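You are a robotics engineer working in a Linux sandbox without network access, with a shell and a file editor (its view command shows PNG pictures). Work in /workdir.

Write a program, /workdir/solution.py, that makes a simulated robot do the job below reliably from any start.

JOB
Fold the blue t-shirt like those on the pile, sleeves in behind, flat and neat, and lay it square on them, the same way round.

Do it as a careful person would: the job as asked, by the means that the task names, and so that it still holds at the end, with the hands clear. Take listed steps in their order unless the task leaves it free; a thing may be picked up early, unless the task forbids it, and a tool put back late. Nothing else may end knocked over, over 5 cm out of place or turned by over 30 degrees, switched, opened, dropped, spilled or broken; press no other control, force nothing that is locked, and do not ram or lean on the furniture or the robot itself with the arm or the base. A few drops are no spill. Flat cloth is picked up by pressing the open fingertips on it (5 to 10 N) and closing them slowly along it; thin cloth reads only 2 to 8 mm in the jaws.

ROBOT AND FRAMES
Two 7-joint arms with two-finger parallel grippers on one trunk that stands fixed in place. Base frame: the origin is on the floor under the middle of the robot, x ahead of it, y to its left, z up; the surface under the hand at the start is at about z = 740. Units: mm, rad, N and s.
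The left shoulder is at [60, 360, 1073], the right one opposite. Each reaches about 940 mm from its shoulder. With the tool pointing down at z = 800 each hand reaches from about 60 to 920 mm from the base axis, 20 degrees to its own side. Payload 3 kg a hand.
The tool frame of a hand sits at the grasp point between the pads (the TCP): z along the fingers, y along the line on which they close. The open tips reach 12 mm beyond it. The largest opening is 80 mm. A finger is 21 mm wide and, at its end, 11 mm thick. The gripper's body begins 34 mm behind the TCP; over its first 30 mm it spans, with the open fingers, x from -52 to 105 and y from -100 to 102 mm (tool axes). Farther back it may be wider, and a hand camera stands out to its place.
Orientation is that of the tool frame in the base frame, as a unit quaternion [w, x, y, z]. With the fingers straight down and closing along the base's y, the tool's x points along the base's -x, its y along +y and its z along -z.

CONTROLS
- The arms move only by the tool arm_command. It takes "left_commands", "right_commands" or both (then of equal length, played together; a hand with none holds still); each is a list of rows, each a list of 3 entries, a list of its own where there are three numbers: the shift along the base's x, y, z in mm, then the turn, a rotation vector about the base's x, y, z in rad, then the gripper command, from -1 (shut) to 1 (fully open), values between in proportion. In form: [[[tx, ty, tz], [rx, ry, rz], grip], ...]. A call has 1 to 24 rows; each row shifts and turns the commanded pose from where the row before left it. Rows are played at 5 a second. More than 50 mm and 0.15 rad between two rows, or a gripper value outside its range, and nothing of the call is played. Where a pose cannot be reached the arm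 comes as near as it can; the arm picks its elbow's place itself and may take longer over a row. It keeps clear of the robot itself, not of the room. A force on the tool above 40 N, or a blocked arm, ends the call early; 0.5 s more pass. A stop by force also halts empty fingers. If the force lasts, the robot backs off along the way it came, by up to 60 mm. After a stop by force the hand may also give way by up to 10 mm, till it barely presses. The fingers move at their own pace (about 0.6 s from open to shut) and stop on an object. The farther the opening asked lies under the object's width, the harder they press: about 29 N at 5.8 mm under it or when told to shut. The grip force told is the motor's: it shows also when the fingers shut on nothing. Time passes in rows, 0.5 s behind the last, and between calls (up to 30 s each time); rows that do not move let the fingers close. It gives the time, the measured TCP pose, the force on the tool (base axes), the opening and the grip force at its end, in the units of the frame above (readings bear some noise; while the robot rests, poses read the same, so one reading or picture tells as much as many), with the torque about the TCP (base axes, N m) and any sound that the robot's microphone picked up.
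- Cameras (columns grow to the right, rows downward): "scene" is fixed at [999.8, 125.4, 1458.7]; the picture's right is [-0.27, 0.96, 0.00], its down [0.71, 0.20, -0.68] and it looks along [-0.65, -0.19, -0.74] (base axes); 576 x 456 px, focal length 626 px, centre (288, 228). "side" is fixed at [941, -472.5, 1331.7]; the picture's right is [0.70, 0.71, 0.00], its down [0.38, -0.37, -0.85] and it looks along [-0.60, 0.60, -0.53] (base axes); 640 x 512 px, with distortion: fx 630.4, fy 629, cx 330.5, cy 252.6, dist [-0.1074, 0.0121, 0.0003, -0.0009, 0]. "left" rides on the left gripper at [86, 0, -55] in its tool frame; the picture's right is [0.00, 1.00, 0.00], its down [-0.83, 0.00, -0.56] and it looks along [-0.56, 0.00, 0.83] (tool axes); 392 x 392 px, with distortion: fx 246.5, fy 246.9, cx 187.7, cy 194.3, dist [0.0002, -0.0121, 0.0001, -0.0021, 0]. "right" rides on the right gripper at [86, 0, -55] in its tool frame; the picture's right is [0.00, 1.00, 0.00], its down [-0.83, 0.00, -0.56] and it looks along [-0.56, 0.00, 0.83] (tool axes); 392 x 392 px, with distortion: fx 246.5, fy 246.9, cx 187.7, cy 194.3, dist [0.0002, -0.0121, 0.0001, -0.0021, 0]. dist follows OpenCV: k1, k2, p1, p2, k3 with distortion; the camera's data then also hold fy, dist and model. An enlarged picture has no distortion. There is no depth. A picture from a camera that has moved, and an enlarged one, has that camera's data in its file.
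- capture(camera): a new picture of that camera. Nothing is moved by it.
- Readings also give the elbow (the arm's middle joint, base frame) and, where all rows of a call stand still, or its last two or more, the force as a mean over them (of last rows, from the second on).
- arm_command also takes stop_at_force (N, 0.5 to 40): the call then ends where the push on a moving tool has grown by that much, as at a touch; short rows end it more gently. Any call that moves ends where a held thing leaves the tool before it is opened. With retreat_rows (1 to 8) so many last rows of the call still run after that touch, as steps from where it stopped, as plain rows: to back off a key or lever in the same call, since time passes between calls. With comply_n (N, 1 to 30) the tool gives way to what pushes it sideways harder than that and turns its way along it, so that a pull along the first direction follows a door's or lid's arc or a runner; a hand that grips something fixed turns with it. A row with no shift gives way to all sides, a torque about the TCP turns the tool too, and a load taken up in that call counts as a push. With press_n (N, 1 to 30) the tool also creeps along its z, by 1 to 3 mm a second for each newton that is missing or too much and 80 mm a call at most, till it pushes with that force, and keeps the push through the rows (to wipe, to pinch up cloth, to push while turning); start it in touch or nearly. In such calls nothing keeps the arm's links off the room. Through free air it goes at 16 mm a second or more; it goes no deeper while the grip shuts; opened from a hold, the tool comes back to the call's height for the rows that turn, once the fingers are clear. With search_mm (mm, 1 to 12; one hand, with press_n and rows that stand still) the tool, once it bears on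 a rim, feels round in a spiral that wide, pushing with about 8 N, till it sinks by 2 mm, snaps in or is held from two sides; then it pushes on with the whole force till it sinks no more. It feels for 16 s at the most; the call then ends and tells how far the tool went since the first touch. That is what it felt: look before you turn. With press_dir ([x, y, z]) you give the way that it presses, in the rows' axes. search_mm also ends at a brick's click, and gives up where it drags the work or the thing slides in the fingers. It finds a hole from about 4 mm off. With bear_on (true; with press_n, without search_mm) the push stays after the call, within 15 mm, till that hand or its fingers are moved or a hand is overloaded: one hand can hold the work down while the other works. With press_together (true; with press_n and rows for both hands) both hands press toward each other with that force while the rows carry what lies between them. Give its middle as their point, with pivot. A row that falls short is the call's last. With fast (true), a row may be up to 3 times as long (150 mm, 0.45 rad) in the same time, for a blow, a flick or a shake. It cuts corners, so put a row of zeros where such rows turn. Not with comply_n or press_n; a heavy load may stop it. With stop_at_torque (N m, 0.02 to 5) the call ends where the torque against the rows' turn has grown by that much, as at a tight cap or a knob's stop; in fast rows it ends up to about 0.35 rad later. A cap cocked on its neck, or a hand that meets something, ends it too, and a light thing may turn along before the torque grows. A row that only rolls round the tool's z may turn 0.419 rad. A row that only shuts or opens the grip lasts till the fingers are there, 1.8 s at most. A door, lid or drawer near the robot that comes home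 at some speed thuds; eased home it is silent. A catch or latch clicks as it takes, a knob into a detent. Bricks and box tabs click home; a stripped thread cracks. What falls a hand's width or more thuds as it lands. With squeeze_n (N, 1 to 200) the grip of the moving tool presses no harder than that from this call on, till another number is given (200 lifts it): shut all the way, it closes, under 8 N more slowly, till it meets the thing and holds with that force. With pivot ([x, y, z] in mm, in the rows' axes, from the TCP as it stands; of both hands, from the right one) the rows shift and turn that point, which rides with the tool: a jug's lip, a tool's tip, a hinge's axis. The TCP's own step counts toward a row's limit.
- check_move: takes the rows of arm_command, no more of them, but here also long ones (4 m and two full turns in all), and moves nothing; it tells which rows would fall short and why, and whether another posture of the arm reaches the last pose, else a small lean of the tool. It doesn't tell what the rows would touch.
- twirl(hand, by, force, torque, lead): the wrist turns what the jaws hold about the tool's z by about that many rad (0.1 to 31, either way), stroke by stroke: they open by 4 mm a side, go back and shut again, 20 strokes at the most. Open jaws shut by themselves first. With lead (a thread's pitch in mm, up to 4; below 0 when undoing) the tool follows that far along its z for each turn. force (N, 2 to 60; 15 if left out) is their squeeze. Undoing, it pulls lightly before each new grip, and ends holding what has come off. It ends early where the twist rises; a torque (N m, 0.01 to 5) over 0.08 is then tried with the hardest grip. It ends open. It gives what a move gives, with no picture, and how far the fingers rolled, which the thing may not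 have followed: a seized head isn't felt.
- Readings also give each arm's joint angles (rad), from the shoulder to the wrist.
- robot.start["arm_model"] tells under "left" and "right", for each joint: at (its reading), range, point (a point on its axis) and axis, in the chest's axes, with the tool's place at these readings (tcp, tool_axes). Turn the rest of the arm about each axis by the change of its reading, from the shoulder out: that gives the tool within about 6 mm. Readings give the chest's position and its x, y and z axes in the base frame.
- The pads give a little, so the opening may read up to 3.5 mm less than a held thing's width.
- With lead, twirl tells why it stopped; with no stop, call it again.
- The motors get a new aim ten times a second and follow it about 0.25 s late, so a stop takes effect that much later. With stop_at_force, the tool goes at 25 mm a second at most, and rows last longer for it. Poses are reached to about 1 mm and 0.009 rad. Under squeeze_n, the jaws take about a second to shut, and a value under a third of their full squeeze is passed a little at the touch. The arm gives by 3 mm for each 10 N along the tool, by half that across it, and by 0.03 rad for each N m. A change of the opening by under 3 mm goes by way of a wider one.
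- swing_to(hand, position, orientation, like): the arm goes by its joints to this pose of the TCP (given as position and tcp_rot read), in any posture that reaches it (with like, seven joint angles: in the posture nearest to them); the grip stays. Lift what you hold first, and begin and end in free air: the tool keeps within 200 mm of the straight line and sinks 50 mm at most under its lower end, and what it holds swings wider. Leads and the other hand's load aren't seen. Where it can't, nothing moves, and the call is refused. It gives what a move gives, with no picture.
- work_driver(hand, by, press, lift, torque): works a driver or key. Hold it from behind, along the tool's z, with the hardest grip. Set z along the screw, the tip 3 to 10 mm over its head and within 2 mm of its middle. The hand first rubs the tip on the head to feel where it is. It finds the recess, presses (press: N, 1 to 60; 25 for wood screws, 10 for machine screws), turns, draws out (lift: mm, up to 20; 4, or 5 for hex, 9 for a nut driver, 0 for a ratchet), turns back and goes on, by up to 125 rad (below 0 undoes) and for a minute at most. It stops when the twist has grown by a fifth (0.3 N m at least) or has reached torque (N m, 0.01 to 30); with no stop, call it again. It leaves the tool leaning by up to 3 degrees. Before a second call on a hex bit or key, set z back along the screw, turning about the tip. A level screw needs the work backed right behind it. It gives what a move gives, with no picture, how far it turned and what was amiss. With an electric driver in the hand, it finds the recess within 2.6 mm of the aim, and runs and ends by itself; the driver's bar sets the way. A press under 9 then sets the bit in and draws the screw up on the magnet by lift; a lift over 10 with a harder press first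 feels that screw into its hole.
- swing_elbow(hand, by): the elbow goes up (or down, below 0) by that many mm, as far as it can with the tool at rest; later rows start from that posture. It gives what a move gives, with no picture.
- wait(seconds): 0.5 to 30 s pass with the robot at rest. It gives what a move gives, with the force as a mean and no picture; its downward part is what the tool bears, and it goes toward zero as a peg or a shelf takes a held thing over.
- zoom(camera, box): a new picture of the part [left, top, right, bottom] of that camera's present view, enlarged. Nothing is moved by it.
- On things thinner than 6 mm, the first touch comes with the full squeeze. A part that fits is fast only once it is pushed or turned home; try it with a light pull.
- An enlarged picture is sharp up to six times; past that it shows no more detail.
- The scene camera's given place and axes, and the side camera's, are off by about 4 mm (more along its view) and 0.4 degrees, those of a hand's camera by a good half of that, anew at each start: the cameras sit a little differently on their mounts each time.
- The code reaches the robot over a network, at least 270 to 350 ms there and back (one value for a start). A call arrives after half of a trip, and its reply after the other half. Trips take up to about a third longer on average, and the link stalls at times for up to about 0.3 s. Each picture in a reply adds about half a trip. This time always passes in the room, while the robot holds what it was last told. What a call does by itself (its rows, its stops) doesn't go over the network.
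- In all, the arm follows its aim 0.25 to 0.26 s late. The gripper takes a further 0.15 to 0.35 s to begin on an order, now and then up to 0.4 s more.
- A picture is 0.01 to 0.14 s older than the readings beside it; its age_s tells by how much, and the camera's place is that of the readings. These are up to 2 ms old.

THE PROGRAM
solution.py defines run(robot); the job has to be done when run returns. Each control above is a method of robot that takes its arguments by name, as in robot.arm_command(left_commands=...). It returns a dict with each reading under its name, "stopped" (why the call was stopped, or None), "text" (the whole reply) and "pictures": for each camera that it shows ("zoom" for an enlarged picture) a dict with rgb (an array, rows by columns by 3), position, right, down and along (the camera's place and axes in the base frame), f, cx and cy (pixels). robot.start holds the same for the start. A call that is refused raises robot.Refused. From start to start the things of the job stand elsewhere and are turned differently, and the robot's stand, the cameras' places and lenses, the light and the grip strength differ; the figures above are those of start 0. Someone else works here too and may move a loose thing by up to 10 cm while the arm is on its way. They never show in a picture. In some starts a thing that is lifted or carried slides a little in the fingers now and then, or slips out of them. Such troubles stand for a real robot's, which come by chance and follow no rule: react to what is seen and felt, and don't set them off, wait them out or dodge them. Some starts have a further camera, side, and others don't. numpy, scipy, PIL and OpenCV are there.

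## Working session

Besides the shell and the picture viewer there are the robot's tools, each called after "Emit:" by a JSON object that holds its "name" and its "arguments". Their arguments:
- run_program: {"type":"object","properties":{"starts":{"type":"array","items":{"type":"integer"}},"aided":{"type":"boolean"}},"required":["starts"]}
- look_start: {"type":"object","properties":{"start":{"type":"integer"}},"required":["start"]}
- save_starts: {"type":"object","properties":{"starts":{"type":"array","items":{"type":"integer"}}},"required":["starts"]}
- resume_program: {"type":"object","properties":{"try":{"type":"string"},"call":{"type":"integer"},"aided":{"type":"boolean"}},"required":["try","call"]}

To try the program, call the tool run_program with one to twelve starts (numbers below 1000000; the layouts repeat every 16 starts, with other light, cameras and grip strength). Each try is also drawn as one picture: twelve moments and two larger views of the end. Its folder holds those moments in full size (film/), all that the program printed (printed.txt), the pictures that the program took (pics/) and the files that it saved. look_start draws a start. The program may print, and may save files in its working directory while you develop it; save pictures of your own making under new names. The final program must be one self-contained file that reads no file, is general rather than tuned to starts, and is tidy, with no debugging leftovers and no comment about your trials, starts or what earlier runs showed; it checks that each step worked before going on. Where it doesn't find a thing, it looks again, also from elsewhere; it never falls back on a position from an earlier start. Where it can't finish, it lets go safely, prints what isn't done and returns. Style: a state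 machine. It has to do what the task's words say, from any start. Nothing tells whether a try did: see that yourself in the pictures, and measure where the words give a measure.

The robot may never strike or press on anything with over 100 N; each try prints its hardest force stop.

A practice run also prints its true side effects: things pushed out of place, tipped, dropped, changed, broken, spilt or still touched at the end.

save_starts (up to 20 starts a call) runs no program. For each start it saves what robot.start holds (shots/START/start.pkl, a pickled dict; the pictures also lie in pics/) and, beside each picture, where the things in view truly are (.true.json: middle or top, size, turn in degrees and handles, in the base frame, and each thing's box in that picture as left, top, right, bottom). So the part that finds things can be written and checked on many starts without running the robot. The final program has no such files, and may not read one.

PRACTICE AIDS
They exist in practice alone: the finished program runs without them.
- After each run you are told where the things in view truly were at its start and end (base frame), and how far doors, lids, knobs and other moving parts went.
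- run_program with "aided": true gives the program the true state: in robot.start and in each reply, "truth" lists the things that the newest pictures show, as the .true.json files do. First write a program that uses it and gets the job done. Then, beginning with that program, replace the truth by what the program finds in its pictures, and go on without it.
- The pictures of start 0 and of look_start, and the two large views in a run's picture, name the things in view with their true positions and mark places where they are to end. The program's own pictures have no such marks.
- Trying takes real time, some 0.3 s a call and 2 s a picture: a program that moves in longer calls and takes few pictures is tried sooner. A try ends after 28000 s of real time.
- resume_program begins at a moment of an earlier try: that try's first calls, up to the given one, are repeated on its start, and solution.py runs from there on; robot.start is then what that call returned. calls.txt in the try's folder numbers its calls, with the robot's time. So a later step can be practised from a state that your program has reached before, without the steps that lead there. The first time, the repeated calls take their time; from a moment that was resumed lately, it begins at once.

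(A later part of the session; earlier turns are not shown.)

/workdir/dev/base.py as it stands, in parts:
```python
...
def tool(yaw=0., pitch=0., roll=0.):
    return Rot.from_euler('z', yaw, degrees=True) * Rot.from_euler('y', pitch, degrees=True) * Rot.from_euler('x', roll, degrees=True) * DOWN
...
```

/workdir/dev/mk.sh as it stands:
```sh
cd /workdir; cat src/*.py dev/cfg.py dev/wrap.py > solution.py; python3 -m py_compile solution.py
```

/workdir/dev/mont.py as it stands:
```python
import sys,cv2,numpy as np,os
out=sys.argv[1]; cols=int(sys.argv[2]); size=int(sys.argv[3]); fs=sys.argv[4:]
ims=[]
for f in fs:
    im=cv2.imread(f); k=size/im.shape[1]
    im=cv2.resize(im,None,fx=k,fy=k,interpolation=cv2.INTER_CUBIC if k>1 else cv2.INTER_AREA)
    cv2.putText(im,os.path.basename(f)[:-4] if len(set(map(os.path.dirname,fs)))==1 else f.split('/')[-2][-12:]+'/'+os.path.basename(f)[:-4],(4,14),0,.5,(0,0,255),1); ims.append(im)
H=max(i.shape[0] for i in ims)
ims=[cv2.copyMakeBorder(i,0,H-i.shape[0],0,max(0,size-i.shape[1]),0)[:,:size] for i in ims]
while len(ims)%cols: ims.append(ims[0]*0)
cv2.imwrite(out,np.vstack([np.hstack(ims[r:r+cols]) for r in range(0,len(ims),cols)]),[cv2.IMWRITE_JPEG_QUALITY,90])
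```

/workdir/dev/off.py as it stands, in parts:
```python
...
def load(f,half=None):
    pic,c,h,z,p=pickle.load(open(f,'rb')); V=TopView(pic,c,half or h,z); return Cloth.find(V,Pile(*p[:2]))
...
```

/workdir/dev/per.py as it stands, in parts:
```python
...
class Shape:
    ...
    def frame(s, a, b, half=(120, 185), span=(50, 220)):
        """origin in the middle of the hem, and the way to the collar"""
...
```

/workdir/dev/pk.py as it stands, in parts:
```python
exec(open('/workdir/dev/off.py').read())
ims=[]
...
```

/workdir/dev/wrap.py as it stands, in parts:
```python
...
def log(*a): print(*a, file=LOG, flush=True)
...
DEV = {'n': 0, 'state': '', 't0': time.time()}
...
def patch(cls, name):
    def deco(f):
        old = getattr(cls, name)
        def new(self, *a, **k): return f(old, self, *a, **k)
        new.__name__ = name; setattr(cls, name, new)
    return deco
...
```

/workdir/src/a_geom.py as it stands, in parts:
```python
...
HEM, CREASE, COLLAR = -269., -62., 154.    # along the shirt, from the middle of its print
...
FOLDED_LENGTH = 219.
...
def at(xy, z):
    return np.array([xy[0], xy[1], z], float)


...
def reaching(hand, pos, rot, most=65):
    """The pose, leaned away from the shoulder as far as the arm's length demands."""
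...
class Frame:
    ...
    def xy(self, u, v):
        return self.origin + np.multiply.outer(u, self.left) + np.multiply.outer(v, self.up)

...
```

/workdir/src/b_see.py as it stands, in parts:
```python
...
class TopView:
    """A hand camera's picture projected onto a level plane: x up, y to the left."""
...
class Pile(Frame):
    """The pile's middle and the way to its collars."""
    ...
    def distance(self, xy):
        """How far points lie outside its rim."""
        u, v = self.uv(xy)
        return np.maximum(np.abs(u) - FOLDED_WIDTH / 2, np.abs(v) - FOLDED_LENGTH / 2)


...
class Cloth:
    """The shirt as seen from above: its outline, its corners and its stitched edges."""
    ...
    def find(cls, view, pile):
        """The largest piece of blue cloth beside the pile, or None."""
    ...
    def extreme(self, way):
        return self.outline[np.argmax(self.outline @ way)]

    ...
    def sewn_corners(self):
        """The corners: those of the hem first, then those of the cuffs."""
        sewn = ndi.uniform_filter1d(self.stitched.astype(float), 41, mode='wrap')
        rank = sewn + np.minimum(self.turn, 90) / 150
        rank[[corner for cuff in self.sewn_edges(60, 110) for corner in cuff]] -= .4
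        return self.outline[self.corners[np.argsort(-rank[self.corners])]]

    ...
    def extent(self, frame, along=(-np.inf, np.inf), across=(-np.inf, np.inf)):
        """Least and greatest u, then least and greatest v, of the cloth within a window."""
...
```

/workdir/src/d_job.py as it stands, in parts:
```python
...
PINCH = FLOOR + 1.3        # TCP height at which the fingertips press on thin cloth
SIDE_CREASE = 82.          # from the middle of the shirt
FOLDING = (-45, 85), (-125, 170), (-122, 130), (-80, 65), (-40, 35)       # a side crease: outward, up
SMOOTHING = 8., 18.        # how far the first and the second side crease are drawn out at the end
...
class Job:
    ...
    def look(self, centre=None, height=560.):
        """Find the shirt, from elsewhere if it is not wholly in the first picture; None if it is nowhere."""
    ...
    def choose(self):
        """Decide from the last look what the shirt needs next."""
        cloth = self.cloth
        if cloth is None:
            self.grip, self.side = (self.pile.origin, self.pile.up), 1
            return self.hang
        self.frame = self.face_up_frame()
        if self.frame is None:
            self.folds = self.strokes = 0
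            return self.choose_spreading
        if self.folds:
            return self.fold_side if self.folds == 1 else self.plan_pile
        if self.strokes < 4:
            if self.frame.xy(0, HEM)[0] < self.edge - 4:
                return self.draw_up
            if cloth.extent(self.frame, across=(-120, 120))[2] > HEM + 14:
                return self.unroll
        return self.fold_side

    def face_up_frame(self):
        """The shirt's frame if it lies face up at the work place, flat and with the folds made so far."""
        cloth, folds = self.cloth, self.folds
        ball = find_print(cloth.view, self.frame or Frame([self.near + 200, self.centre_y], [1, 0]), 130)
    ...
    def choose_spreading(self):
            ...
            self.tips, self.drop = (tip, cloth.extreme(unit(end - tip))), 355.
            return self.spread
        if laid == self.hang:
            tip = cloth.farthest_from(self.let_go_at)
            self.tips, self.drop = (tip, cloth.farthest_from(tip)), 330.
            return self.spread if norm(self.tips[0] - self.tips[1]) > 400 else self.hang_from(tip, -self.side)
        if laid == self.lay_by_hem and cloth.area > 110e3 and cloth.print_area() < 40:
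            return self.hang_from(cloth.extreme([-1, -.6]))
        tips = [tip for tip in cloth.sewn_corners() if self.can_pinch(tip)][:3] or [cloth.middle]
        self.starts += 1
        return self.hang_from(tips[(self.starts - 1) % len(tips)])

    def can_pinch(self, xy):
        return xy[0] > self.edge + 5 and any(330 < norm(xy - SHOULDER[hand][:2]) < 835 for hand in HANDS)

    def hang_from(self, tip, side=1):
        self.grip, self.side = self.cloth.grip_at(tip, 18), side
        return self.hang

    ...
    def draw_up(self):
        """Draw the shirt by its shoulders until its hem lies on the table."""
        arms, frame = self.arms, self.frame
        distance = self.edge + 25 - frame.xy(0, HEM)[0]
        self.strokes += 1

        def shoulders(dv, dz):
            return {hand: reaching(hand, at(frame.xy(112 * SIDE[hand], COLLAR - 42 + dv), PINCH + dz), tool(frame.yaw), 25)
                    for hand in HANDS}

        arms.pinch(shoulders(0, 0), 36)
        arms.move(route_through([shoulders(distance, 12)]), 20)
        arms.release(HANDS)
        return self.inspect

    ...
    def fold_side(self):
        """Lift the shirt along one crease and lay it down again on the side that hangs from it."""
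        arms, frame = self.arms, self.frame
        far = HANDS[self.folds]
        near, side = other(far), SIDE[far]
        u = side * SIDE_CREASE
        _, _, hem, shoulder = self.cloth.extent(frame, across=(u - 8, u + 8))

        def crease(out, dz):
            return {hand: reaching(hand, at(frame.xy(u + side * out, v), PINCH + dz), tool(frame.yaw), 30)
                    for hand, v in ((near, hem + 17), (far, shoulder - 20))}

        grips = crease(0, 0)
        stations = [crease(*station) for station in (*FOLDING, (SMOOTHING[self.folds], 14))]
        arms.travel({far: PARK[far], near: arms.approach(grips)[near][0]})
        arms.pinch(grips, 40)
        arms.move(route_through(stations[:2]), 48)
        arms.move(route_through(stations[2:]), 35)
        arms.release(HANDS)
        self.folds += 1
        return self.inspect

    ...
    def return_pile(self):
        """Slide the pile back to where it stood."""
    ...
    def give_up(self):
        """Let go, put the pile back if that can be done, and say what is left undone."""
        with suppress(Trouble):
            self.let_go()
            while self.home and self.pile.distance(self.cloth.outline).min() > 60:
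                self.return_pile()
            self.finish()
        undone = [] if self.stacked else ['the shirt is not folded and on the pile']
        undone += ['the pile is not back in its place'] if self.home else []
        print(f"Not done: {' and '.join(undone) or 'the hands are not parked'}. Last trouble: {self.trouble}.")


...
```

View /workdir/pics/m.jpg

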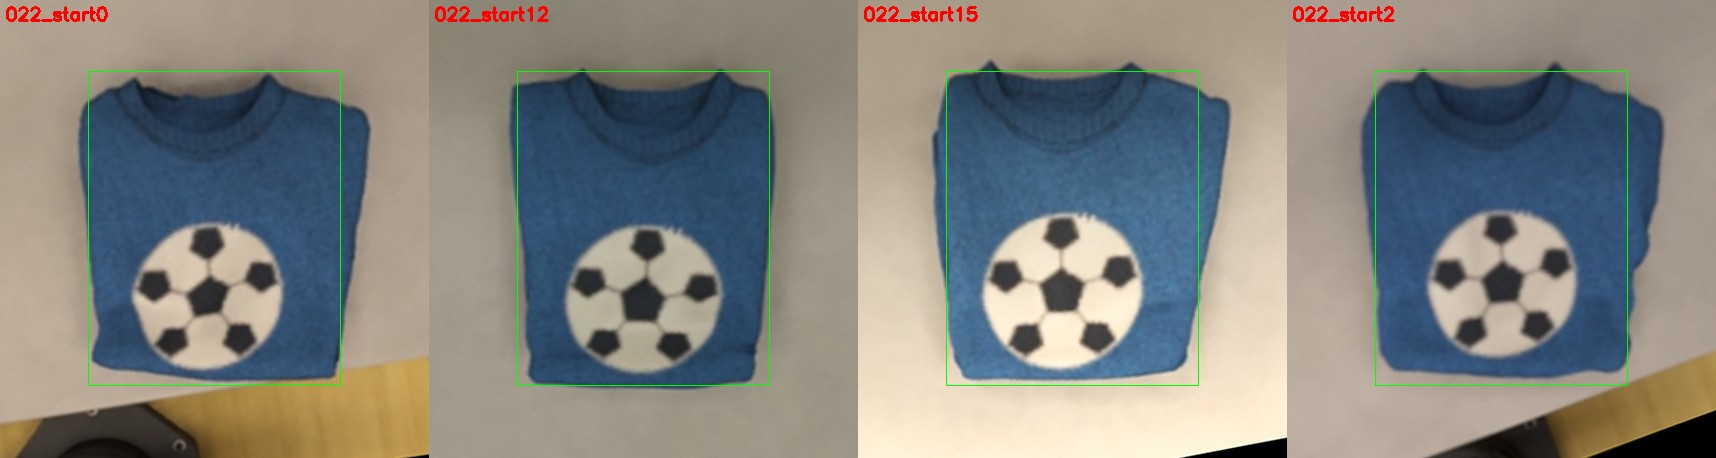

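View /workdir/runs/022_start0/film.png

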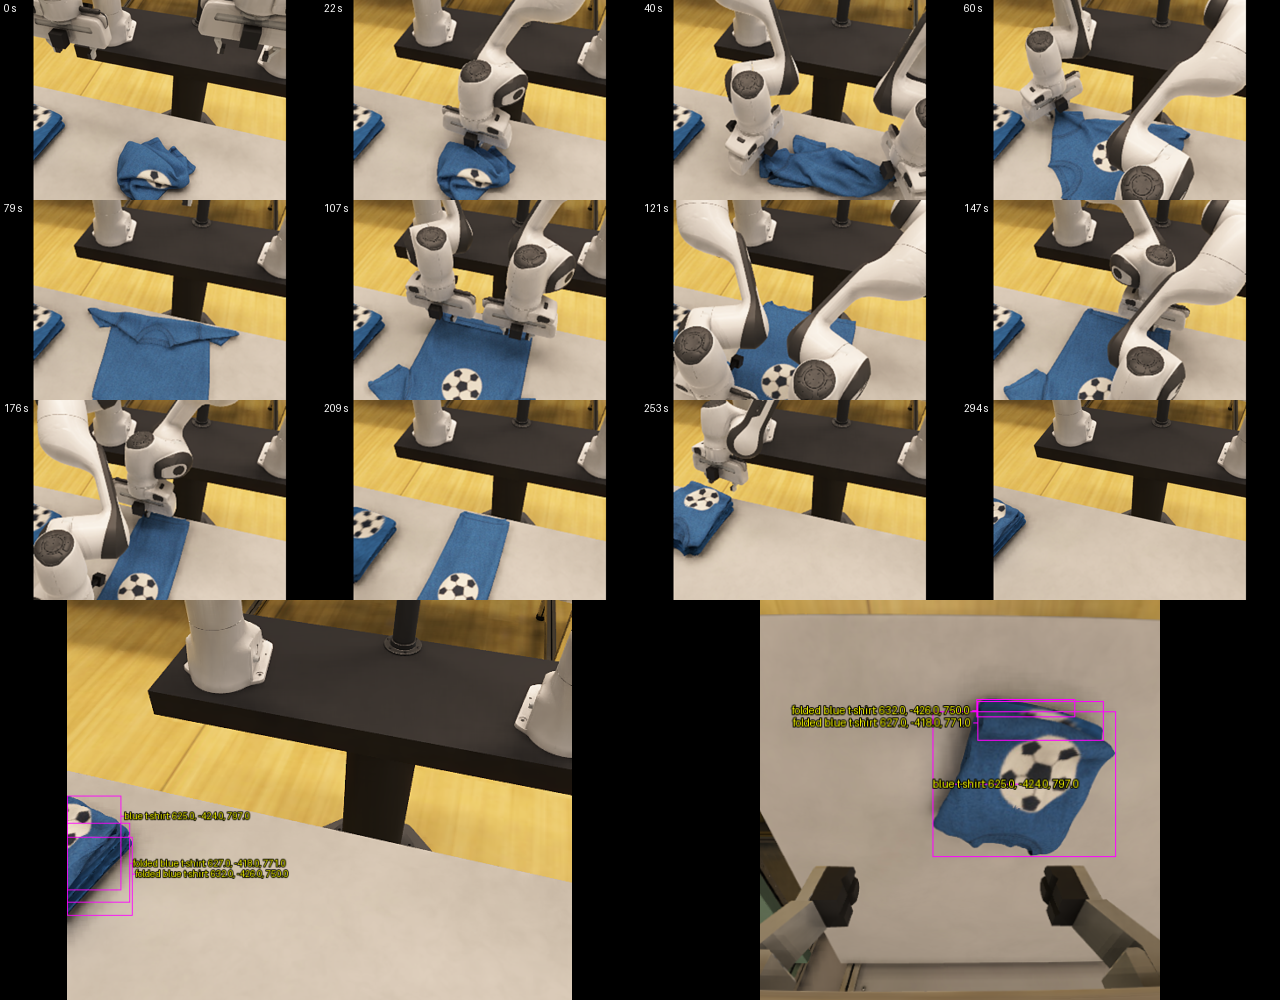

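```bash
cd /workdir; python3 dev/mont.py pics/m.jpg 4 400 runs/022*/p*_end.jpg; for d in runs/022*; do echo $d; tail -12 $d/printed.txt | cut -c1-400; done
```

```text
runs/022_start0
runs/022_start12
runs/022_start15
runs/022_start2
```

View /workdir/pics/m.jpg

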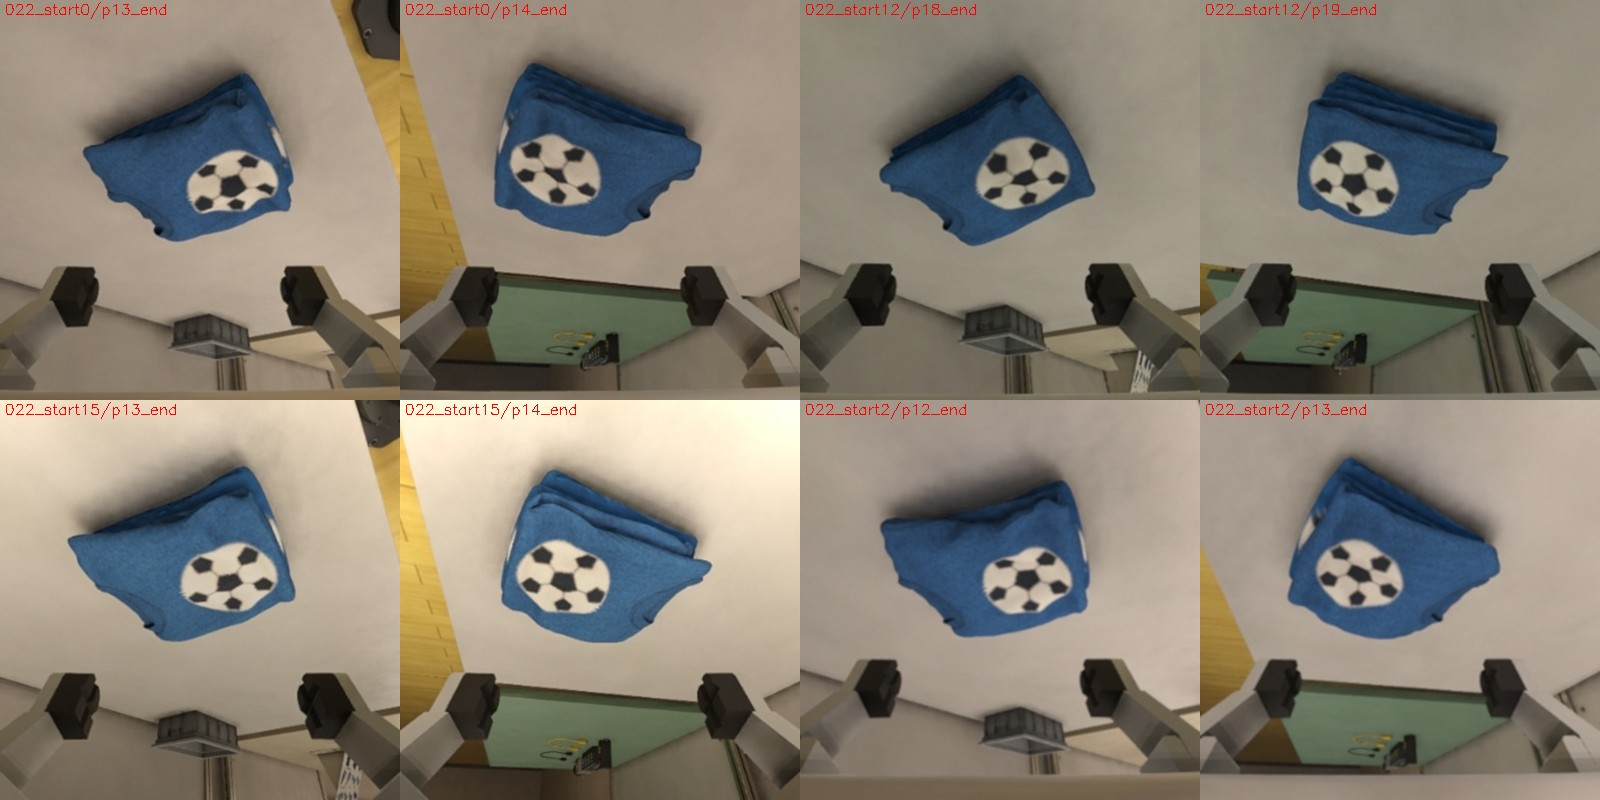

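```bash
cd /workdir; python3 dev/mont.py pics/m.jpg 4 450 runs/022_start12/p0[1-9]_look.jpg runs/022_start0/p02_look.jpg runs/022_start15/p02_look.jpg runs/022_start2/p02_look.jpg; grep -A7 "^SPREAD" runs/022_start12/log.txt | cut -c1-260 | head -50
```

```text
SPREAD t=39
   [44.1 r3] n=8  l:[501 290 802] e=[ 3.4 -1.   1.4] w=44.9 F=[0.5, 0.7, 0.7] q=[ 0.2  0.3 -0.1  2.6  0.1  0.3 -1.1] r:[526 -86 802] e=[-5.5  2.3  1.9] w=44.8 F=[-0.3, -0.4, 0.7] q=[ 0.3  0.5  0.2  2.2 -0.2  0.5 -1. ]
   [46.5 r20] n=4  l:[498 291 753] e=[ 0.9  0.3 -0.4] w=44.9 F=[-1.1, -0.5, 0.1] q=[ 0.2  0.4 -0.   2.5  0.1  0.2 -1.1] r:[530 -88 756] e=[-1.7  0.6  2.8] w=44.8 F=[-1.5, -0.3, 5.7] q=[ 0.3  0.6  0.2  2.2 -0.3  0.4 -0.9]
   [49.2 r27] n=3  l:[498 291 761] e=[ 0.6  0.4 -0.2] w=4.2 F=[0.5, -0.7, 0.0] q=[ 0.2  0.4 -0.   2.5  0.1  0.2 -1.1] r:[530 -88 761] e=[-1.6  0.3 -0.2] w=6.4 F=[0.1, -0.1, -0.1] q=[ 0.3  0.6  0.2  2.2 -0.3  0.4 -0.9]
   [51.8 r32] n=7  l:[ 778  185 1109] e=[ 3.5 -5.1 -1.2] w=3.8 F=[-0.3, 0.2, -0.6] q=[ 0.3  0.7 -0.   1.   0.   1.5 -1.1] r:[ 776 -192 1112] e=[ 1.2 -1.2  1.5] w=6.4 F=[0.3, -0.4, -0.2] q=[ 0.1  0.7  0.2  1.  -0.1  1.5 -1.3]
   [54.2 r24] n=16 stopped in row 8 (left hand): the force on the tool changed by as much as was asked; the c l:[ 775  220 1111] e=[0. 0. 0.] w=3.8 F=[-0.5, -2.2, -0.3] q=[ 0.2  0.6 -0.   1.1  0.   1.4 -1.1] r:[ 774 -222 1110] e=[0. 0. 0.] w=6.2 F=[0.2, 2.8, 0
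   [57.3 r29] n=11  l:[420 220 768] e=[-5.3  2.1  0.5] w=3.8 F=[0.5, -1.6, 0.4] q=[ 0.3  0.3  0.   2.7 -0.   0.1 -0.9] r:[ 424 -219  768] e=[-0.6 -1.3 -0.3] w=6.2 F=[-0.1, 1.7, -0.1] q=[ 0.2  0.3  0.1  2.7 -0.3  0.1 -1. ]
   [59.4 r17] n=3  l:[422 221 811] e=[-3.4  3.1 -1.9] w=35.9 F=[0.3, -1.0, -0.3] q=[ 0.3  0.2  0.   2.8 -0.   0.2 -0.9] r:[ 425 -220  814] e=[-0.1 -2.   0.6] w=36.2 F=[0.3, -0.6, -0.2] q=[ 0.1  0.2  0.3  2.7 -0.2  0.2 -1.1]
--
SPREAD t=86
   [90.2 r3] n=8  l:[513 334 800] e=[ 1.4  5.1 -0.1] w=44.9 F=[0.0, 0.1, 0.6] q=[-0.   0.3  0.1  2.5 -0.1  0.3 -1.6] r:[457 -54 799] e=[-1.6  1.8 -1.3] w=45.1 F=[0.4, -0.5, -0.4] q=[ 0.3  0.4  0.3  2.4 -0.4  0.4 -0.7]
   [91.8 r11] n=4  l:[513 331 756] e=[0.9 1.9 2.6] w=44.9 F=[-0.6, 0.0, 8.2] q=[-0.   0.4  0.   2.5 -0.1  0.2 -1.6] r:[460 -56 755] e=[1.  0.6 1.5] w=45.1 F=[-0.1, -1.0, 2.8] q=[ 0.3  0.5  0.2  2.3 -0.4  0.3 -0.6]
   [98.0 r92] n=3  l:[512 331 760] e=[ 0.5  2.  -0.8] w=7.6 F=[0.7, 0.1, 0.4] q=[-0.   0.4  0.1  2.5 -0.1  0.2 -1.6] r:[460 -55 762] e=[1.3 1.2 1. ] w=5.3 F=[0.4, -0.5, 0.3] q=[ 0.3  0.5  0.3  2.3 -0.4  0.3 -0.6]
   [100.6 r40] n=7  l:[ 776  198 1112] e=[0.8 3.9 1.9] w=7.7 F=[0.8, -1.8, -0.3] q=[ 0.1  0.7  0.1  1.  -0.1  1.5 -1.4] r:[ 774 -190 1106] e=[-0.6  3.9 -4. ] w=5.3 F=[0.7, 0.2, -1.0] q=[ 0.   0.7  0.4  1.  -0.2  1.5 -1.4]
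   [103.0 r34] n=16 stopped in row 8 (left hand): the force on the tool changed by as much as was asked; the c l:[ 774  223 1109] e=[0. 0. 0.] w=7.7 F=[0.0, -1.8, 0.5] q=[ 0.1  0.6  0.1  1.1 -0.1  1.4 -1.4] r:[ 774 -222 1108] e=[0. 0. 0.] w=3.6 F=[0.5, 2.0, -0
   [106.2 r38] n=11  l:[426 220 767] e=[ 0.7  0.2 -0.6] w=7.7 F=[-0.1, -1.1, -0.6] q=[ 0.2  0.3  0.1  2.7 -0.2  0.1 -1.1] r:[ 426 -222  768] e=[ 1.3 -1.9  0.2] w=3.6 F=[0.5, 1.1, -0.1] q=[ 0.1  0.3  0.2  2.7 -0.5  0.1 -1. ]
   [108.1 r23] n=3  l:[425 219 814] e=[ 0.4 -0.6  1.2] w=35.8 F=[-0.5, 0.4, -0.5] q=[ 0.2  0.2  0.2  2.7 -0.1  0.2 -1.2] r:[ 426 -221  814] e=[ 0.8 -1.   0.5] w=36.4 F=[-0.3, -0.6, -0.2] q=[-0.1  0.2  0.4  2.7 -0.3  0.3 -1.2]
--
SPREAD t=135
   [140.3 r3] n=9  l:[494 284 800] e=[ 1.  -2.3 -0.6] w=44.5 F=[0.0, -0.8, -1.0] q=[ 0.1  0.3  0.1  2.6 -0.1  0.3 -1.6] r:[ 466 -143  802] e=[-1.2 -4.8  1.3] w=44.6 F=[0.3, 0.4, -0.6] q=[ 0.   0.3  0.4  2.5 -0.4  0.3 -0.9]
   [142.7 r19] n=4  l:[494 284 753] e=[ 0.9 -1.9 -0.1] w=44.2 F=[0.7, 0.3, 1.5] q=[ 0.1  0.4  0.   2.5 -0.1  0.2 -1.6] r:[ 468 -141  756] e=[ 0.9 -3.1  2.5] w=44.6 F=[1.2, -0.3, 0.0] q=[ 0.1  0.5  0.3  2.4 -0.5  0.3 -0.8]
   [148.9 r71] n=3  l:[494 285 761] e=[ 0.7 -1.6 -0.7] w=3.1 F=[0.2, 0.1, -0.2] q=[ 0.1  0.4  0.   2.5 -0.1  0.2 -1.6] r:[ 468 -140  764] e=[ 0.5 -2.4  2.6] w=5.0 F=[-0.2, 0.1, 1.1] q=[ 0.1  0.5  0.3  2.5 -0.5  0.3 -0.8]
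   [151.7 r45] n=8  l:[ 785  213 1111] e=[9.8 0.1 1.4] w=3.1 F=[0.4, -0.6, -0.5] q=[ 0.1  0.7  0.1  1.  -0.1  1.5 -1.6] r:[ 778 -211 1111] e=[3.1 1.2 1.3] w=5.0 F=[-0.5, 1.2, -0.4] q=[-0.1  0.7  0.5  1.  -0.3  1.5 -1.4]
   [154.8 r41] n=13 stopped in row 12 (left hand): the force on the tool changed by as much as was asked; the  l:[ 776  258 1112] e=[0. 0. 0.] w=3.1 F=[0.3, -2.7, 0.2] q=[ 0.1  0.6  0.1  1.1 -0.1  1.4 -1.6] r:[ 775 -262 1112] e=[0. 0. 0.] w=5.0 F=[0.1, 2.6, 0.
   [157.9 r37] n=11  l:[423 256 768] e=[-2.1 -0.6 -0.1] w=3.1 F=[0.1, -1.7, -0.2] q=[ 0.2  0.3  0.1  2.7 -0.2  0.1 -1.4] r:[ 421 -258  769] e=[-3.9 -0.8  0.7] w=5.0 F=[-0.2, 1.4, 0.1] q=[-0.1  0.3  0.2  2.7 -0.6  0.1 -1. ]
   [160.0 r19] n=3  l:[424 257 816] e=[-0.4  0.1  2.6] w=36.3 F=[-0.3, 0.3, 0.1] q=[ 0.1  0.1  0.2  2.8 -0.1  0.2 -1.5] r:[ 424 -258  814] e=[-0.6 -1.5  1.4] w=35.6 F=[0.5, -0.5, 0.2] q=[-0.3  0.1  0.5  2.8 -0.3  0.2 -1.3]
--
SPREAD t=184
   [189.1 r3] n=7  l:[475 297 798] e=[-0.9  3.  -2.6] w=45.1 F=[-0.1, 0.3, 0.0] q=[-0.1  0.3  0.2  2.6 -0.2  0.2  1.3] r:[ 474 -124  798] e=[-1.7  0.2 -2. ] w=45.1 F=[0.1, -0.3, -0.1] q=[-0.1  0.4  0.5  2.4 -0.6  0.4 -0.4]
   [190.8 r10] n=4  l:[477 296 754] e=[0.9 1.7 0.2] w=45.0 F=[-0.2, 0.6, 4.2] q=[-0.   0.4  0.1  2.6 -0.3  0.1  1.4] r:[ 477 -126  754] e=[ 1.4 -1.5  0.3] w=45.1 F=[-1.0, -0.7, 3.9] q=[-0.   0.5  0.4  2.4 -0.7  0.3 -0.3]
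   [194.8 r47] n=3  l:[476 296 760] e=[-0.6  2.  -1.2] w=4.6 F=[-0.1, -0.3, -0.3] q=[-0.   0.4  0.1  2.6 -0.3  0.2  1.4] r:[ 475 -125  761] e=[ 0.  -0.6 -0.2] w=3.3 F=[0.2, 0.6, 0.4] q=[-0.   0.5  0.4  2.4 -0.7  0.3 -0.4]
   [197.5 r34] n=8  l:[ 774  208 1109] e=[-0.7 -0.6 -0.7] w=4.6 F=[-0.3, 0.1, -0.2] q=[-0.   0.6  0.3  1.1 -0.2  1.5  1. ] r:[ 776 -211 1110] e=[ 1.1 -2.3  0.4] w=3.3 F=[-0.5, 0.5, -0.6] q=[-0.1  0.7  0.6  1.  -0.4  1.5 -1. ]
   [200.7 r49] n=14 stopped in row 12 (left hand): the force on the tool changed by as much as was asked; the  l:[ 775  258 1109] e=[0. 0. 0.] w=4.6 F=[-0.2, -1.9, -0.6] q=[-0.1  0.6  0.3  1.1 -0.2  1.4  0.9] r:[ 776 -258 1109] e=[0. 0. 0.] w=3.3 F=[0.2, 2.7, 
   [203.8 r38] n=11  l:[422 255 770] e=[-3.  -0.2  1.8] w=4.7 F=[0.5, -2.6, 0.1] q=[ 0.   0.3  0.2  2.7 -0.4  0.1  1.3] r:[ 424 -254  768] e=[-0.8  1.2  0.4] w=3.3 F=[-0.3, 1.7, -0.4] q=[-0.2  0.3  0.3  2.7 -0.7  0.1 -0.6]
   [205.9 r17] n=3  l:[423 258 812] e=[-1.8  3.  -0.5] w=35.7 F=[-0.1, 0.2, -0.6] q=[-0.1  0.1  0.4  2.8 -0.2  0.2  1.1] r:[ 424 -256  813] e=[-0.6 -1.4  0. ] w=36.0 F=[0.2, 0.3, 0.0] q=[-0.4  0.2  0.6  2.8 -0.4  0.2 -0.8]
--
SPREAD t=209
   [214.2 r3] n=7  l:[354 226 804] e=[-1.2 -0.1  3.2] w=44.7 F=[0.6, -0.1, 0.3] q=[-0.   0.1  0.4  2.9 -0.2  0.1 -0.3] r:[667 -81 803] e=[-0.9  3.8  2.7] w=45.1 F=[-0.9, 0.2, -1.0] q=[-0.1  0.8  0.6  1.7 -0.6  0.8  1.2]
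   [216.6 r12] n=4  l:[355 226 755] e=[-0.2 -0.1  1.8] w=44.7 F=[-1.1, -1.3, -0.3] q=[ 0.3  0.3 -0.1  2.9 -0.6 -0.  -0.1] r:[666 -84 755] e=[-1.4  0.6  1.9] w=45.1 F=[-0.1, 1.2, 0.9] q=[-0.1  0.9  0.5  1.7 -0.7  0.7  1.2]
   [222.9 r42] n=3  l:[355 225 763] e=[-0.1 -0.5  1.5] w=3.7 F=[-0.4, 0.0, 0.0] q=[ 0.3  0.3  0.   2.9 -0.6  0.  -0.1] r:[666 -84 762] e=[-1.5  0.5  0.3] w=4.5 F=[-0.6, -0.1, -0.7] q=[-0.1  0.9  0.5  1.7 -0.7  0.7  1.2]
   [225.8 r32] n=9  l:[ 803  221 1134] e=[ 2.8  1.  -0.7] w=3.5 F=[-0.4, -1.7, -1.1] q=[-0.   0.7  0.4  0.9 -0.3  1.5 -1.4] r:[ 798 -219 1137] e=[-1.4  1.7  1.9] w=4.6 F=[-0.3, 1.5, 0.0] q=[-0.1  0.7  0.6  0.9 -0.4  1.5  1. ]
   [228.0 r13] n=11 stopped in row 7 (left hand): the force on the tool changed by as much as was asked; the c l:[ 801  244 1136] e=[0. 0. 0.] w=3.5 F=[0.3, -3.0, -0.7] q=[-0.1  0.7  0.4  1.  -0.3  1.4 -1.5] r:[ 798 -244 1135] e=[0. 0. 0.] w=5.0 F=[0.1, 2.4, 0
   [231.3 r26] n=12  l:[421 245 768] e=[-3.7  3.7  0.5] w=3.5 F=[0.2, -2.2, -0.5] q=[-0.   0.3  0.2  2.7 -0.5  0.1 -1. ] r:[ 424 -238  768] e=[-0.8  2.6 -0.2] w=4.9 F=[-0.1, 2.0, -0.2] q=[-0.2  0.4  0.3  2.7 -0.7  0.2  1.6]
   [233.2 r13] n=3  l:[424 246 812] e=[-1.4  5.  -1.1] w=35.6 F=[-0.8, 0.2, 0.1] q=[-0.2  0.2  0.5  2.8 -0.3  0.2 -1.2] r:[ 426 -240  814] e=[0.6 0.5 0.9] w=35.8 F=[1.0, 0.1, -0.1] q=[-0.4  0.2  0.6  2.7 -0.4  0.3  1.3]
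```

View /workdir/pics/m.jpg

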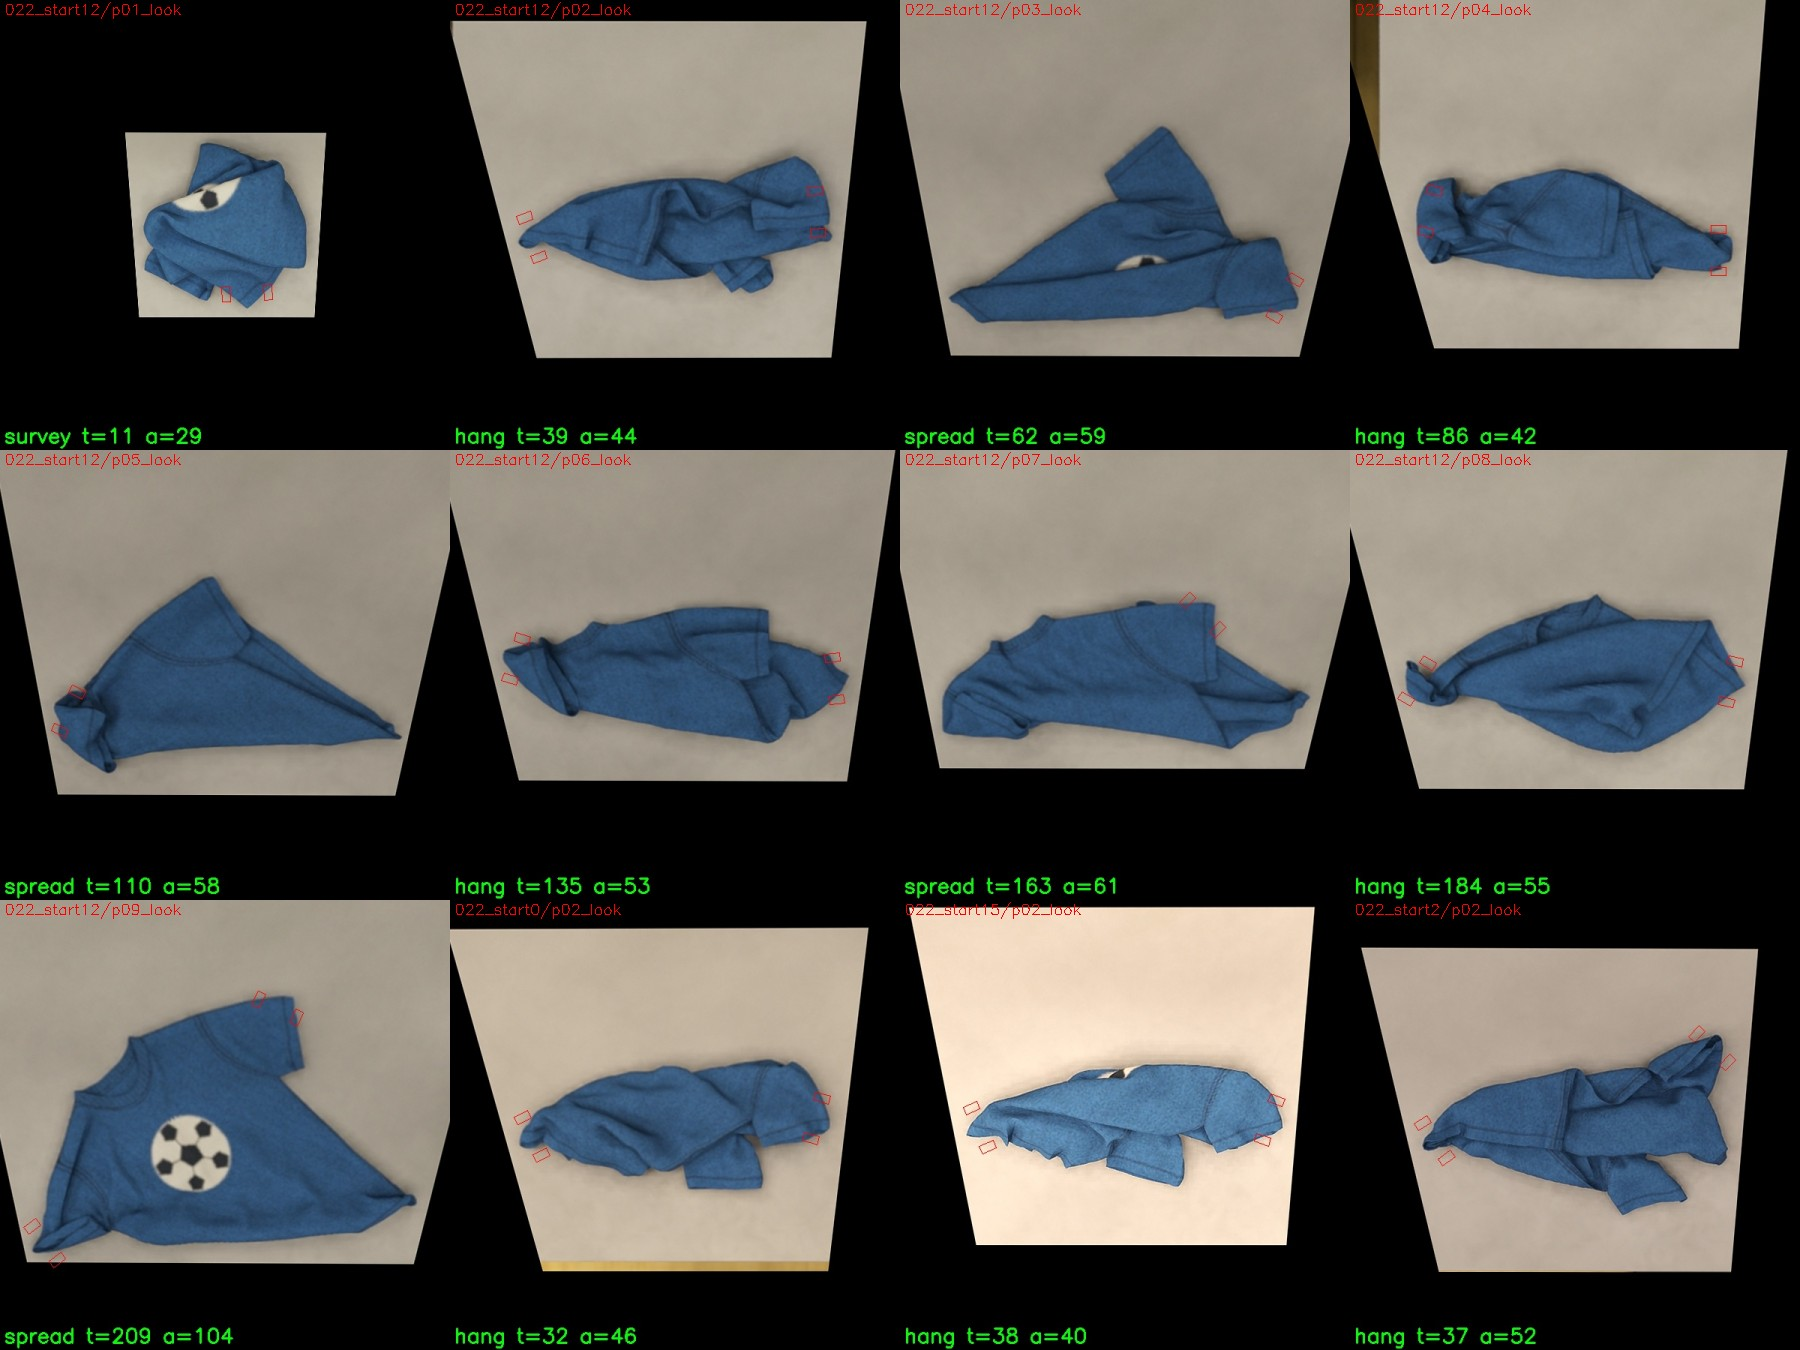

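```bash
cd /workdir; cp -r src dev/src022; python3 - <<'E'
import re
p='src/d_job.py'; s=open(p).read()
def rep(a,b):
    global s
    assert s.count(a)==1,(a,s.count(a)); s=s.replace(a,b)
rep("""SIDE_CREASE = 82.          # from the middle of the shirt
""","""SIDE_CREASES = (83., 79.), (84., 74.)      # first and second, from the shirt's middle: at the hem, at the shoulder
""")
rep("""        u = side * SIDE_CREASE
        _, _, hem, shoulder = self.cloth.extent(frame, across=(u - 8, u + 8))

        def crease(out, dz):
            return {hand: reaching(hand, at(frame.xy(u + side * out, v), PINCH + dz), tool(frame.yaw), 30)
                    for hand, v in ((near, hem + 17), (far, shoulder - 20))}
""","""        low, high = side * np.array(SIDE_CREASES[self.folds])
        hem = self.cloth.extent(frame, across=(low - 8, low + 8))[2]
        shoulder = self.cloth.extent(frame, across=(high, high + 16) if side > 0 else (high - 16, high))[3]

        def crease(out, dz):
            return {hand: reaching(hand, at(frame.xy(u + side * out, v), PINCH + dz), tool(frame.yaw), 30)
                    for hand, u, v in ((near, low, hem + 17), (far, high, shoulder - 20))}
""")
rep("""        if self.strokes < 4:
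            if self.frame.xy(0, HEM)[0] < self.edge - 4:
                return self.draw_up
            if cloth.extent(self.frame, across=(-120, 120))[2] > HEM + 14:
                return self.unroll
        return self.fold_side
""","""        if self.frame.xy(0, HEM)[0] < self.edge - 4:
            return self.draw_up
        if cloth.extent(self.frame, across=(-120, 120))[2] < HEM + 14:
            return self.fold_side
        if self.strokes < 3:
            return self.unroll
        self.strokes = 0
        return self.hang_from(cloth.extreme([-1, .6]))
""")
rep("""        distance = self.edge + 25 - frame.xy(0, HEM)[0]
        self.strokes += 1
""","""        distance = self.edge + 25 - frame.xy(0, HEM)[0]
""")
rep("""        tips = [tip for tip in cloth.sewn_corners() if self.can_pinch(tip)][:3] or [cloth.middle]
        self.starts += 1
        return self.hang_from(tips[(self.starts - 1) % len(tips)])
""","""        tips = [tip for tip in cloth.sewn_corners() if self.can_pinch(tip)] or [cloth.middle]
        self.starts += 1
        if laid == self.spread and self.starts % 4:
            return self.hang_from(max(tips[:5], key=lambda tip: tip[0]))
        return self.hang_from(tips[(self.starts - 1) % min(len(tips), 3)])
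""")
rep("""            while self.home and self.pile.distance(self.cloth.outline).min() > 60:
                self.return_pile()
""","""            if self.home and (self.stacked or (self.look() and self.pile.distance(self.cloth.outline).min() > 60)):
                while self.home:
                    self.return_pile()
""")
open(p,'w').write(s)
E
cat dev/off.py; cat > dev/t20.py <<'E'
exec(open('/workdir/dev/off.py').read())
for f in sorted(glob.glob('/workdir/runs/022_start12/p0[357]_look.pkl')):
    pic,c,h,z,(o,up)=pickle.load(open(f,'rb')); V=TopView(pic,c,h,z); C=Cloth.find(V,Pile(o,up))
    print(f,C.sewn_corners().round(), C.extreme([1,0]))
E
python3 dev/t20.py
```

```text
import pickle,glob,time,sys,os
for f in ('a_geom','b_see'): exec(open(f'/workdir/src/{f}.py').read())
np.set_printoptions(precision=1,suppress=True,linewidth=200)
def load(f,half=None):
    pic,c,h,z,p=pickle.load(open(f,'rb')); V=TopView(pic,c,half or h,z); return Cloth.find(V,Pile(*p[:2]))
def sheet(ims,cols,out='/workdir/pics/m.jpg'):
    ims=list(ims)
    while len(ims)%cols: ims.append(ims[0]*0)
    cv2.imwrite(out,np.vstack([np.hstack(ims[r:r+cols]) for r in range(0,len(ims),cols)]),[cv2.IMWRITE_JPEG_QUALITY,90])
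def ip(V,xy): return tuple(int(round(v)) for v in V.px(xy))
/workdir/runs/022_start12/p03_look.pkl [[ 408.  217.]
 [ 400. -242.]
 [ 383. -152.]
 [ 379.  181.]
 [ 635.  -63.]
 [ 574.   10.]
 [ 486. -214.]] [635.1 -62.6]
/workdir/runs/022_start12/p05_look.pkl [[ 414. -237.]
 [ 624.    9.]
 [ 454.  216.]
 [ 367.  146.]
 [ 411.  209.]] [623.9  10.8]
/workdir/runs/022_start12/p07_look.pkl [[ 551. -143.]
 [ 429. -270.]
 [ 501.  148.]
 [ 394. -243.]
 [ 384.  212.]
 [ 375.  116.]
 [ 362. -168.]
 [ 535.   83.]] [555.5 -54.5]
```

```bash
cd /workdir; cat > dev/cfg.py <<'E'


STATES = 'survey inspect choose hang spread lay_by_hem unroll draw_up fold_side plan_pile fetch_pile return_pile fold_half check_stack'.split()
LIMIT = (800, 7000)
FAIL_ONCE = False
VARIANTS = {8: dict(FAIL_ONCE=True), 6: dict(SIDE_CREASES=((83., 77.), (85., 70.))), 10: dict(SIDE_CREASES=((83., 77.), (85., 70.)))}
E
cat >> dev/wrap.py <<'E'

@patch(Job, 'check_stack')
def _(old, s):
    r = old(s)
    if FAIL_ONCE and not DEV.get('failed'):
        DEV['failed'] = True; log('FORCED FAIL')
        s.grip, s.side = (s.pile.xy(0, FOLDED_LENGTH / 2 - 35), s.pile.up), 1
        return s.hang
    return r
E
sh dev/mk.sh; timeout 500 python3 dev/mock.py up 2>&1 | tail -8
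```

```text
   pile [ 523.4 -526.7] 8.2 0.78 true []
FETCH_PILE t=168
FOLD_HALF t=168
   SWING left [562.   63.5 940. ] 169.30000000000004 [ 0.3  0.1  0.1  1.9 -0.   1.1  0.4] None
CHECK_STACK t=184
   p08_packet score 0.7 off [-9.2 -4.9] -0.1 astray 0
RETURN_PILE t=188
```

Emit:
{"name": "run_program", "arguments": {"starts": [24,21,22,25,26,27,29,30], "aided": true}}

```text
start 24: the program ran to its end; ended at 588 s after 263 calls; force stops 1, the hardest at 40 N; side effects: none; picture: runs/023_start24/film.png
truly, at the start (base frame, mm): blue t-shirt middle [600.0, -12.0, 762.0]; folded blue t-shirt middle [691.0, -393.0, 771.0], turned -71.0 degrees; folded blue t-shirt middle [700.0, -383.0, 750.0], turned -74.0 degrees
truly, at the end (base frame, mm): blue t-shirt middle [681.0, -397.0, 799.0]; folded blue t-shirt middle [688.0, -389.0, 771.0], turned -76.0 degrees; folded blue t-shirt middle [700.0, -382.0, 750.0], turned -77.0 degrees

start 21: the program ran to its end; ended at 355 s after 163 calls; force stops 0; side effects: none; picture: runs/023_start21/film.png
truly, at the start (base frame, mm): blue t-shirt middle [613.0, 49.0, 762.0]; folded blue t-shirt middle [557.0, -387.0, 771.0], turned -66.0 degrees; folded blue t-shirt middle [565.0, -380.0, 750.0], turned -69.0 degrees
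truly, at the end (base frame, mm): blue t-shirt middle [550.0, -391.0, 798.0]; folded blue t-shirt middle [557.0, -387.0, 771.0], turned -66.0 degrees; folded blue t-shirt middle [565.0, -380.0, 750.0], turned -69.0 degrees

start 22: the program ran to its end; ended at 236 s after 107 calls; force stops 0; side effects: none; picture: runs/023_start22/film.png
truly, at the start (base frame, mm): blue t-shirt middle [545.0, -1.0, 762.0]; folded blue t-shirt middle [531.0, -309.0, 771.0], turned -100.0 degrees; folded blue t-shirt middle [540.0, -311.0, 750.0], turned -103.0 degrees
truly, at the end (base frame, mm): blue t-shirt middle [527.0, -310.0, 797.0]; folded blue t-shirt middle [531.0, -309.0, 771.0], turned -101.0 degrees; folded blue t-shirt middle [540.0, -311.0, 750.0], turned -103.0 degrees

start 25: the program ran to its end; ended at 267 s after 118 calls; force stops 0; side effects: none; picture: runs/023_start25/film.png
truly, at the start (base frame, mm): blue t-shirt middle [489.0, -112.0, 762.0]; folded blue t-shirt middle [536.0, -556.0, 771.0], turned -73.0 degrees; folded blue t-shirt middle [545.0, -545.0, 750.0], turned -76.0 degrees
truly, at the end (base frame, mm): blue t-shirt middle [525.0, -543.0, 798.0]; folded blue t-shirt middle [530.0, -542.0, 771.0], turned -74.0 degrees; folded blue t-shirt middle [542.0, -535.0, 750.0], turned -76.0 degrees

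start 26: the program ran to its end; ended at 270 s after 120 calls; force stops 0; side effects: none; picture: runs/023_start26/film.png
truly, at the start (base frame, mm): blue t-shirt middle [495.0, -181.0, 762.0]; folded blue t-shirt middle [456.0, -452.0, 771.0], turned -107.0 degrees; folded blue t-shirt middle [465.0, -451.0, 750.0], turned -110.0 degrees; grey returns bin middle [940.0, 170.0, 787.0], turned -2.0 degrees
truly, at the end (base frame, mm): blue t-shirt middle [452.0, -457.0, 796.0]; folded blue t-shirt middle [460.0, -451.0, 771.0], turned -110.0 degrees; folded blue t-shirt middle [468.0, -455.0, 750.0], turned -111.0 degrees

start 27: the program ran to its end; ended at 292 s after 131 calls; force stops 0; side effects: none; picture: runs/023_start27/film.png
truly, at the start (base frame, mm): blue t-shirt middle [535.0, -75.0, 762.0]; folded blue t-shirt middle [400.0, -426.0, 771.0], turned -98.0 degrees; folded blue t-shirt middle [410.0, -430.0, 750.0], turned -100.0 degrees; grey returns bin middle [940.0, 270.0, 787.0], turned -2.0 degrees
truly, at the end (base frame, mm): blue t-shirt middle [398.0, -431.0, 797.0]; folded blue t-shirt middle [400.0, -426.0, 771.0], turned -98.0 degrees; folded blue t-shirt middle [410.0, -430.0, 750.0], turned -100.0 degrees

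start 29: the program ran to its end; ended at 287 s after 129 calls; force stops 0; side effects: none; picture: runs/023_start29/film.png
truly, at the start (base frame, mm): blue t-shirt middle [696.0, -36.0, 762.0]; folded blue t-shirt middle [608.0, -470.0, 771.0], turned -83.0 degrees; folded blue t-shirt middle [620.0, -461.0, 750.0], turned -86.0 degrees
truly, at the end (base frame, mm): blue t-shirt middle [601.0, -465.0, 796.0]; folded blue t-shirt middle [610.0, -466.0, 771.0], turned -85.0 degrees; folded blue t-shirt middle [623.0, -461.0, 750.0], turned -87.0 degrees

start 30: the program ran to its end; ended at 299 s after 132 calls; force stops 0; side effects: none; picture: runs/023_start30/film.png
truly, at the start (base frame, mm): blue t-shirt middle [510.0, -41.0, 762.0]; folded blue t-shirt middle [505.0, -408.0, 771.0], turned -99.0 degrees; folded blue t-shirt middle [515.0, -411.0, 750.0], turned -101.0 degrees
truly, at the end (base frame, mm): blue t-shirt middle [496.0, -414.0, 797.0]; folded blue t-shirt middle [504.0, -407.0, 771.0], turned -101.0 degrees; folded blue t-shirt middle [514.0, -416.0, 750.0], turned -102.0 degrees
```

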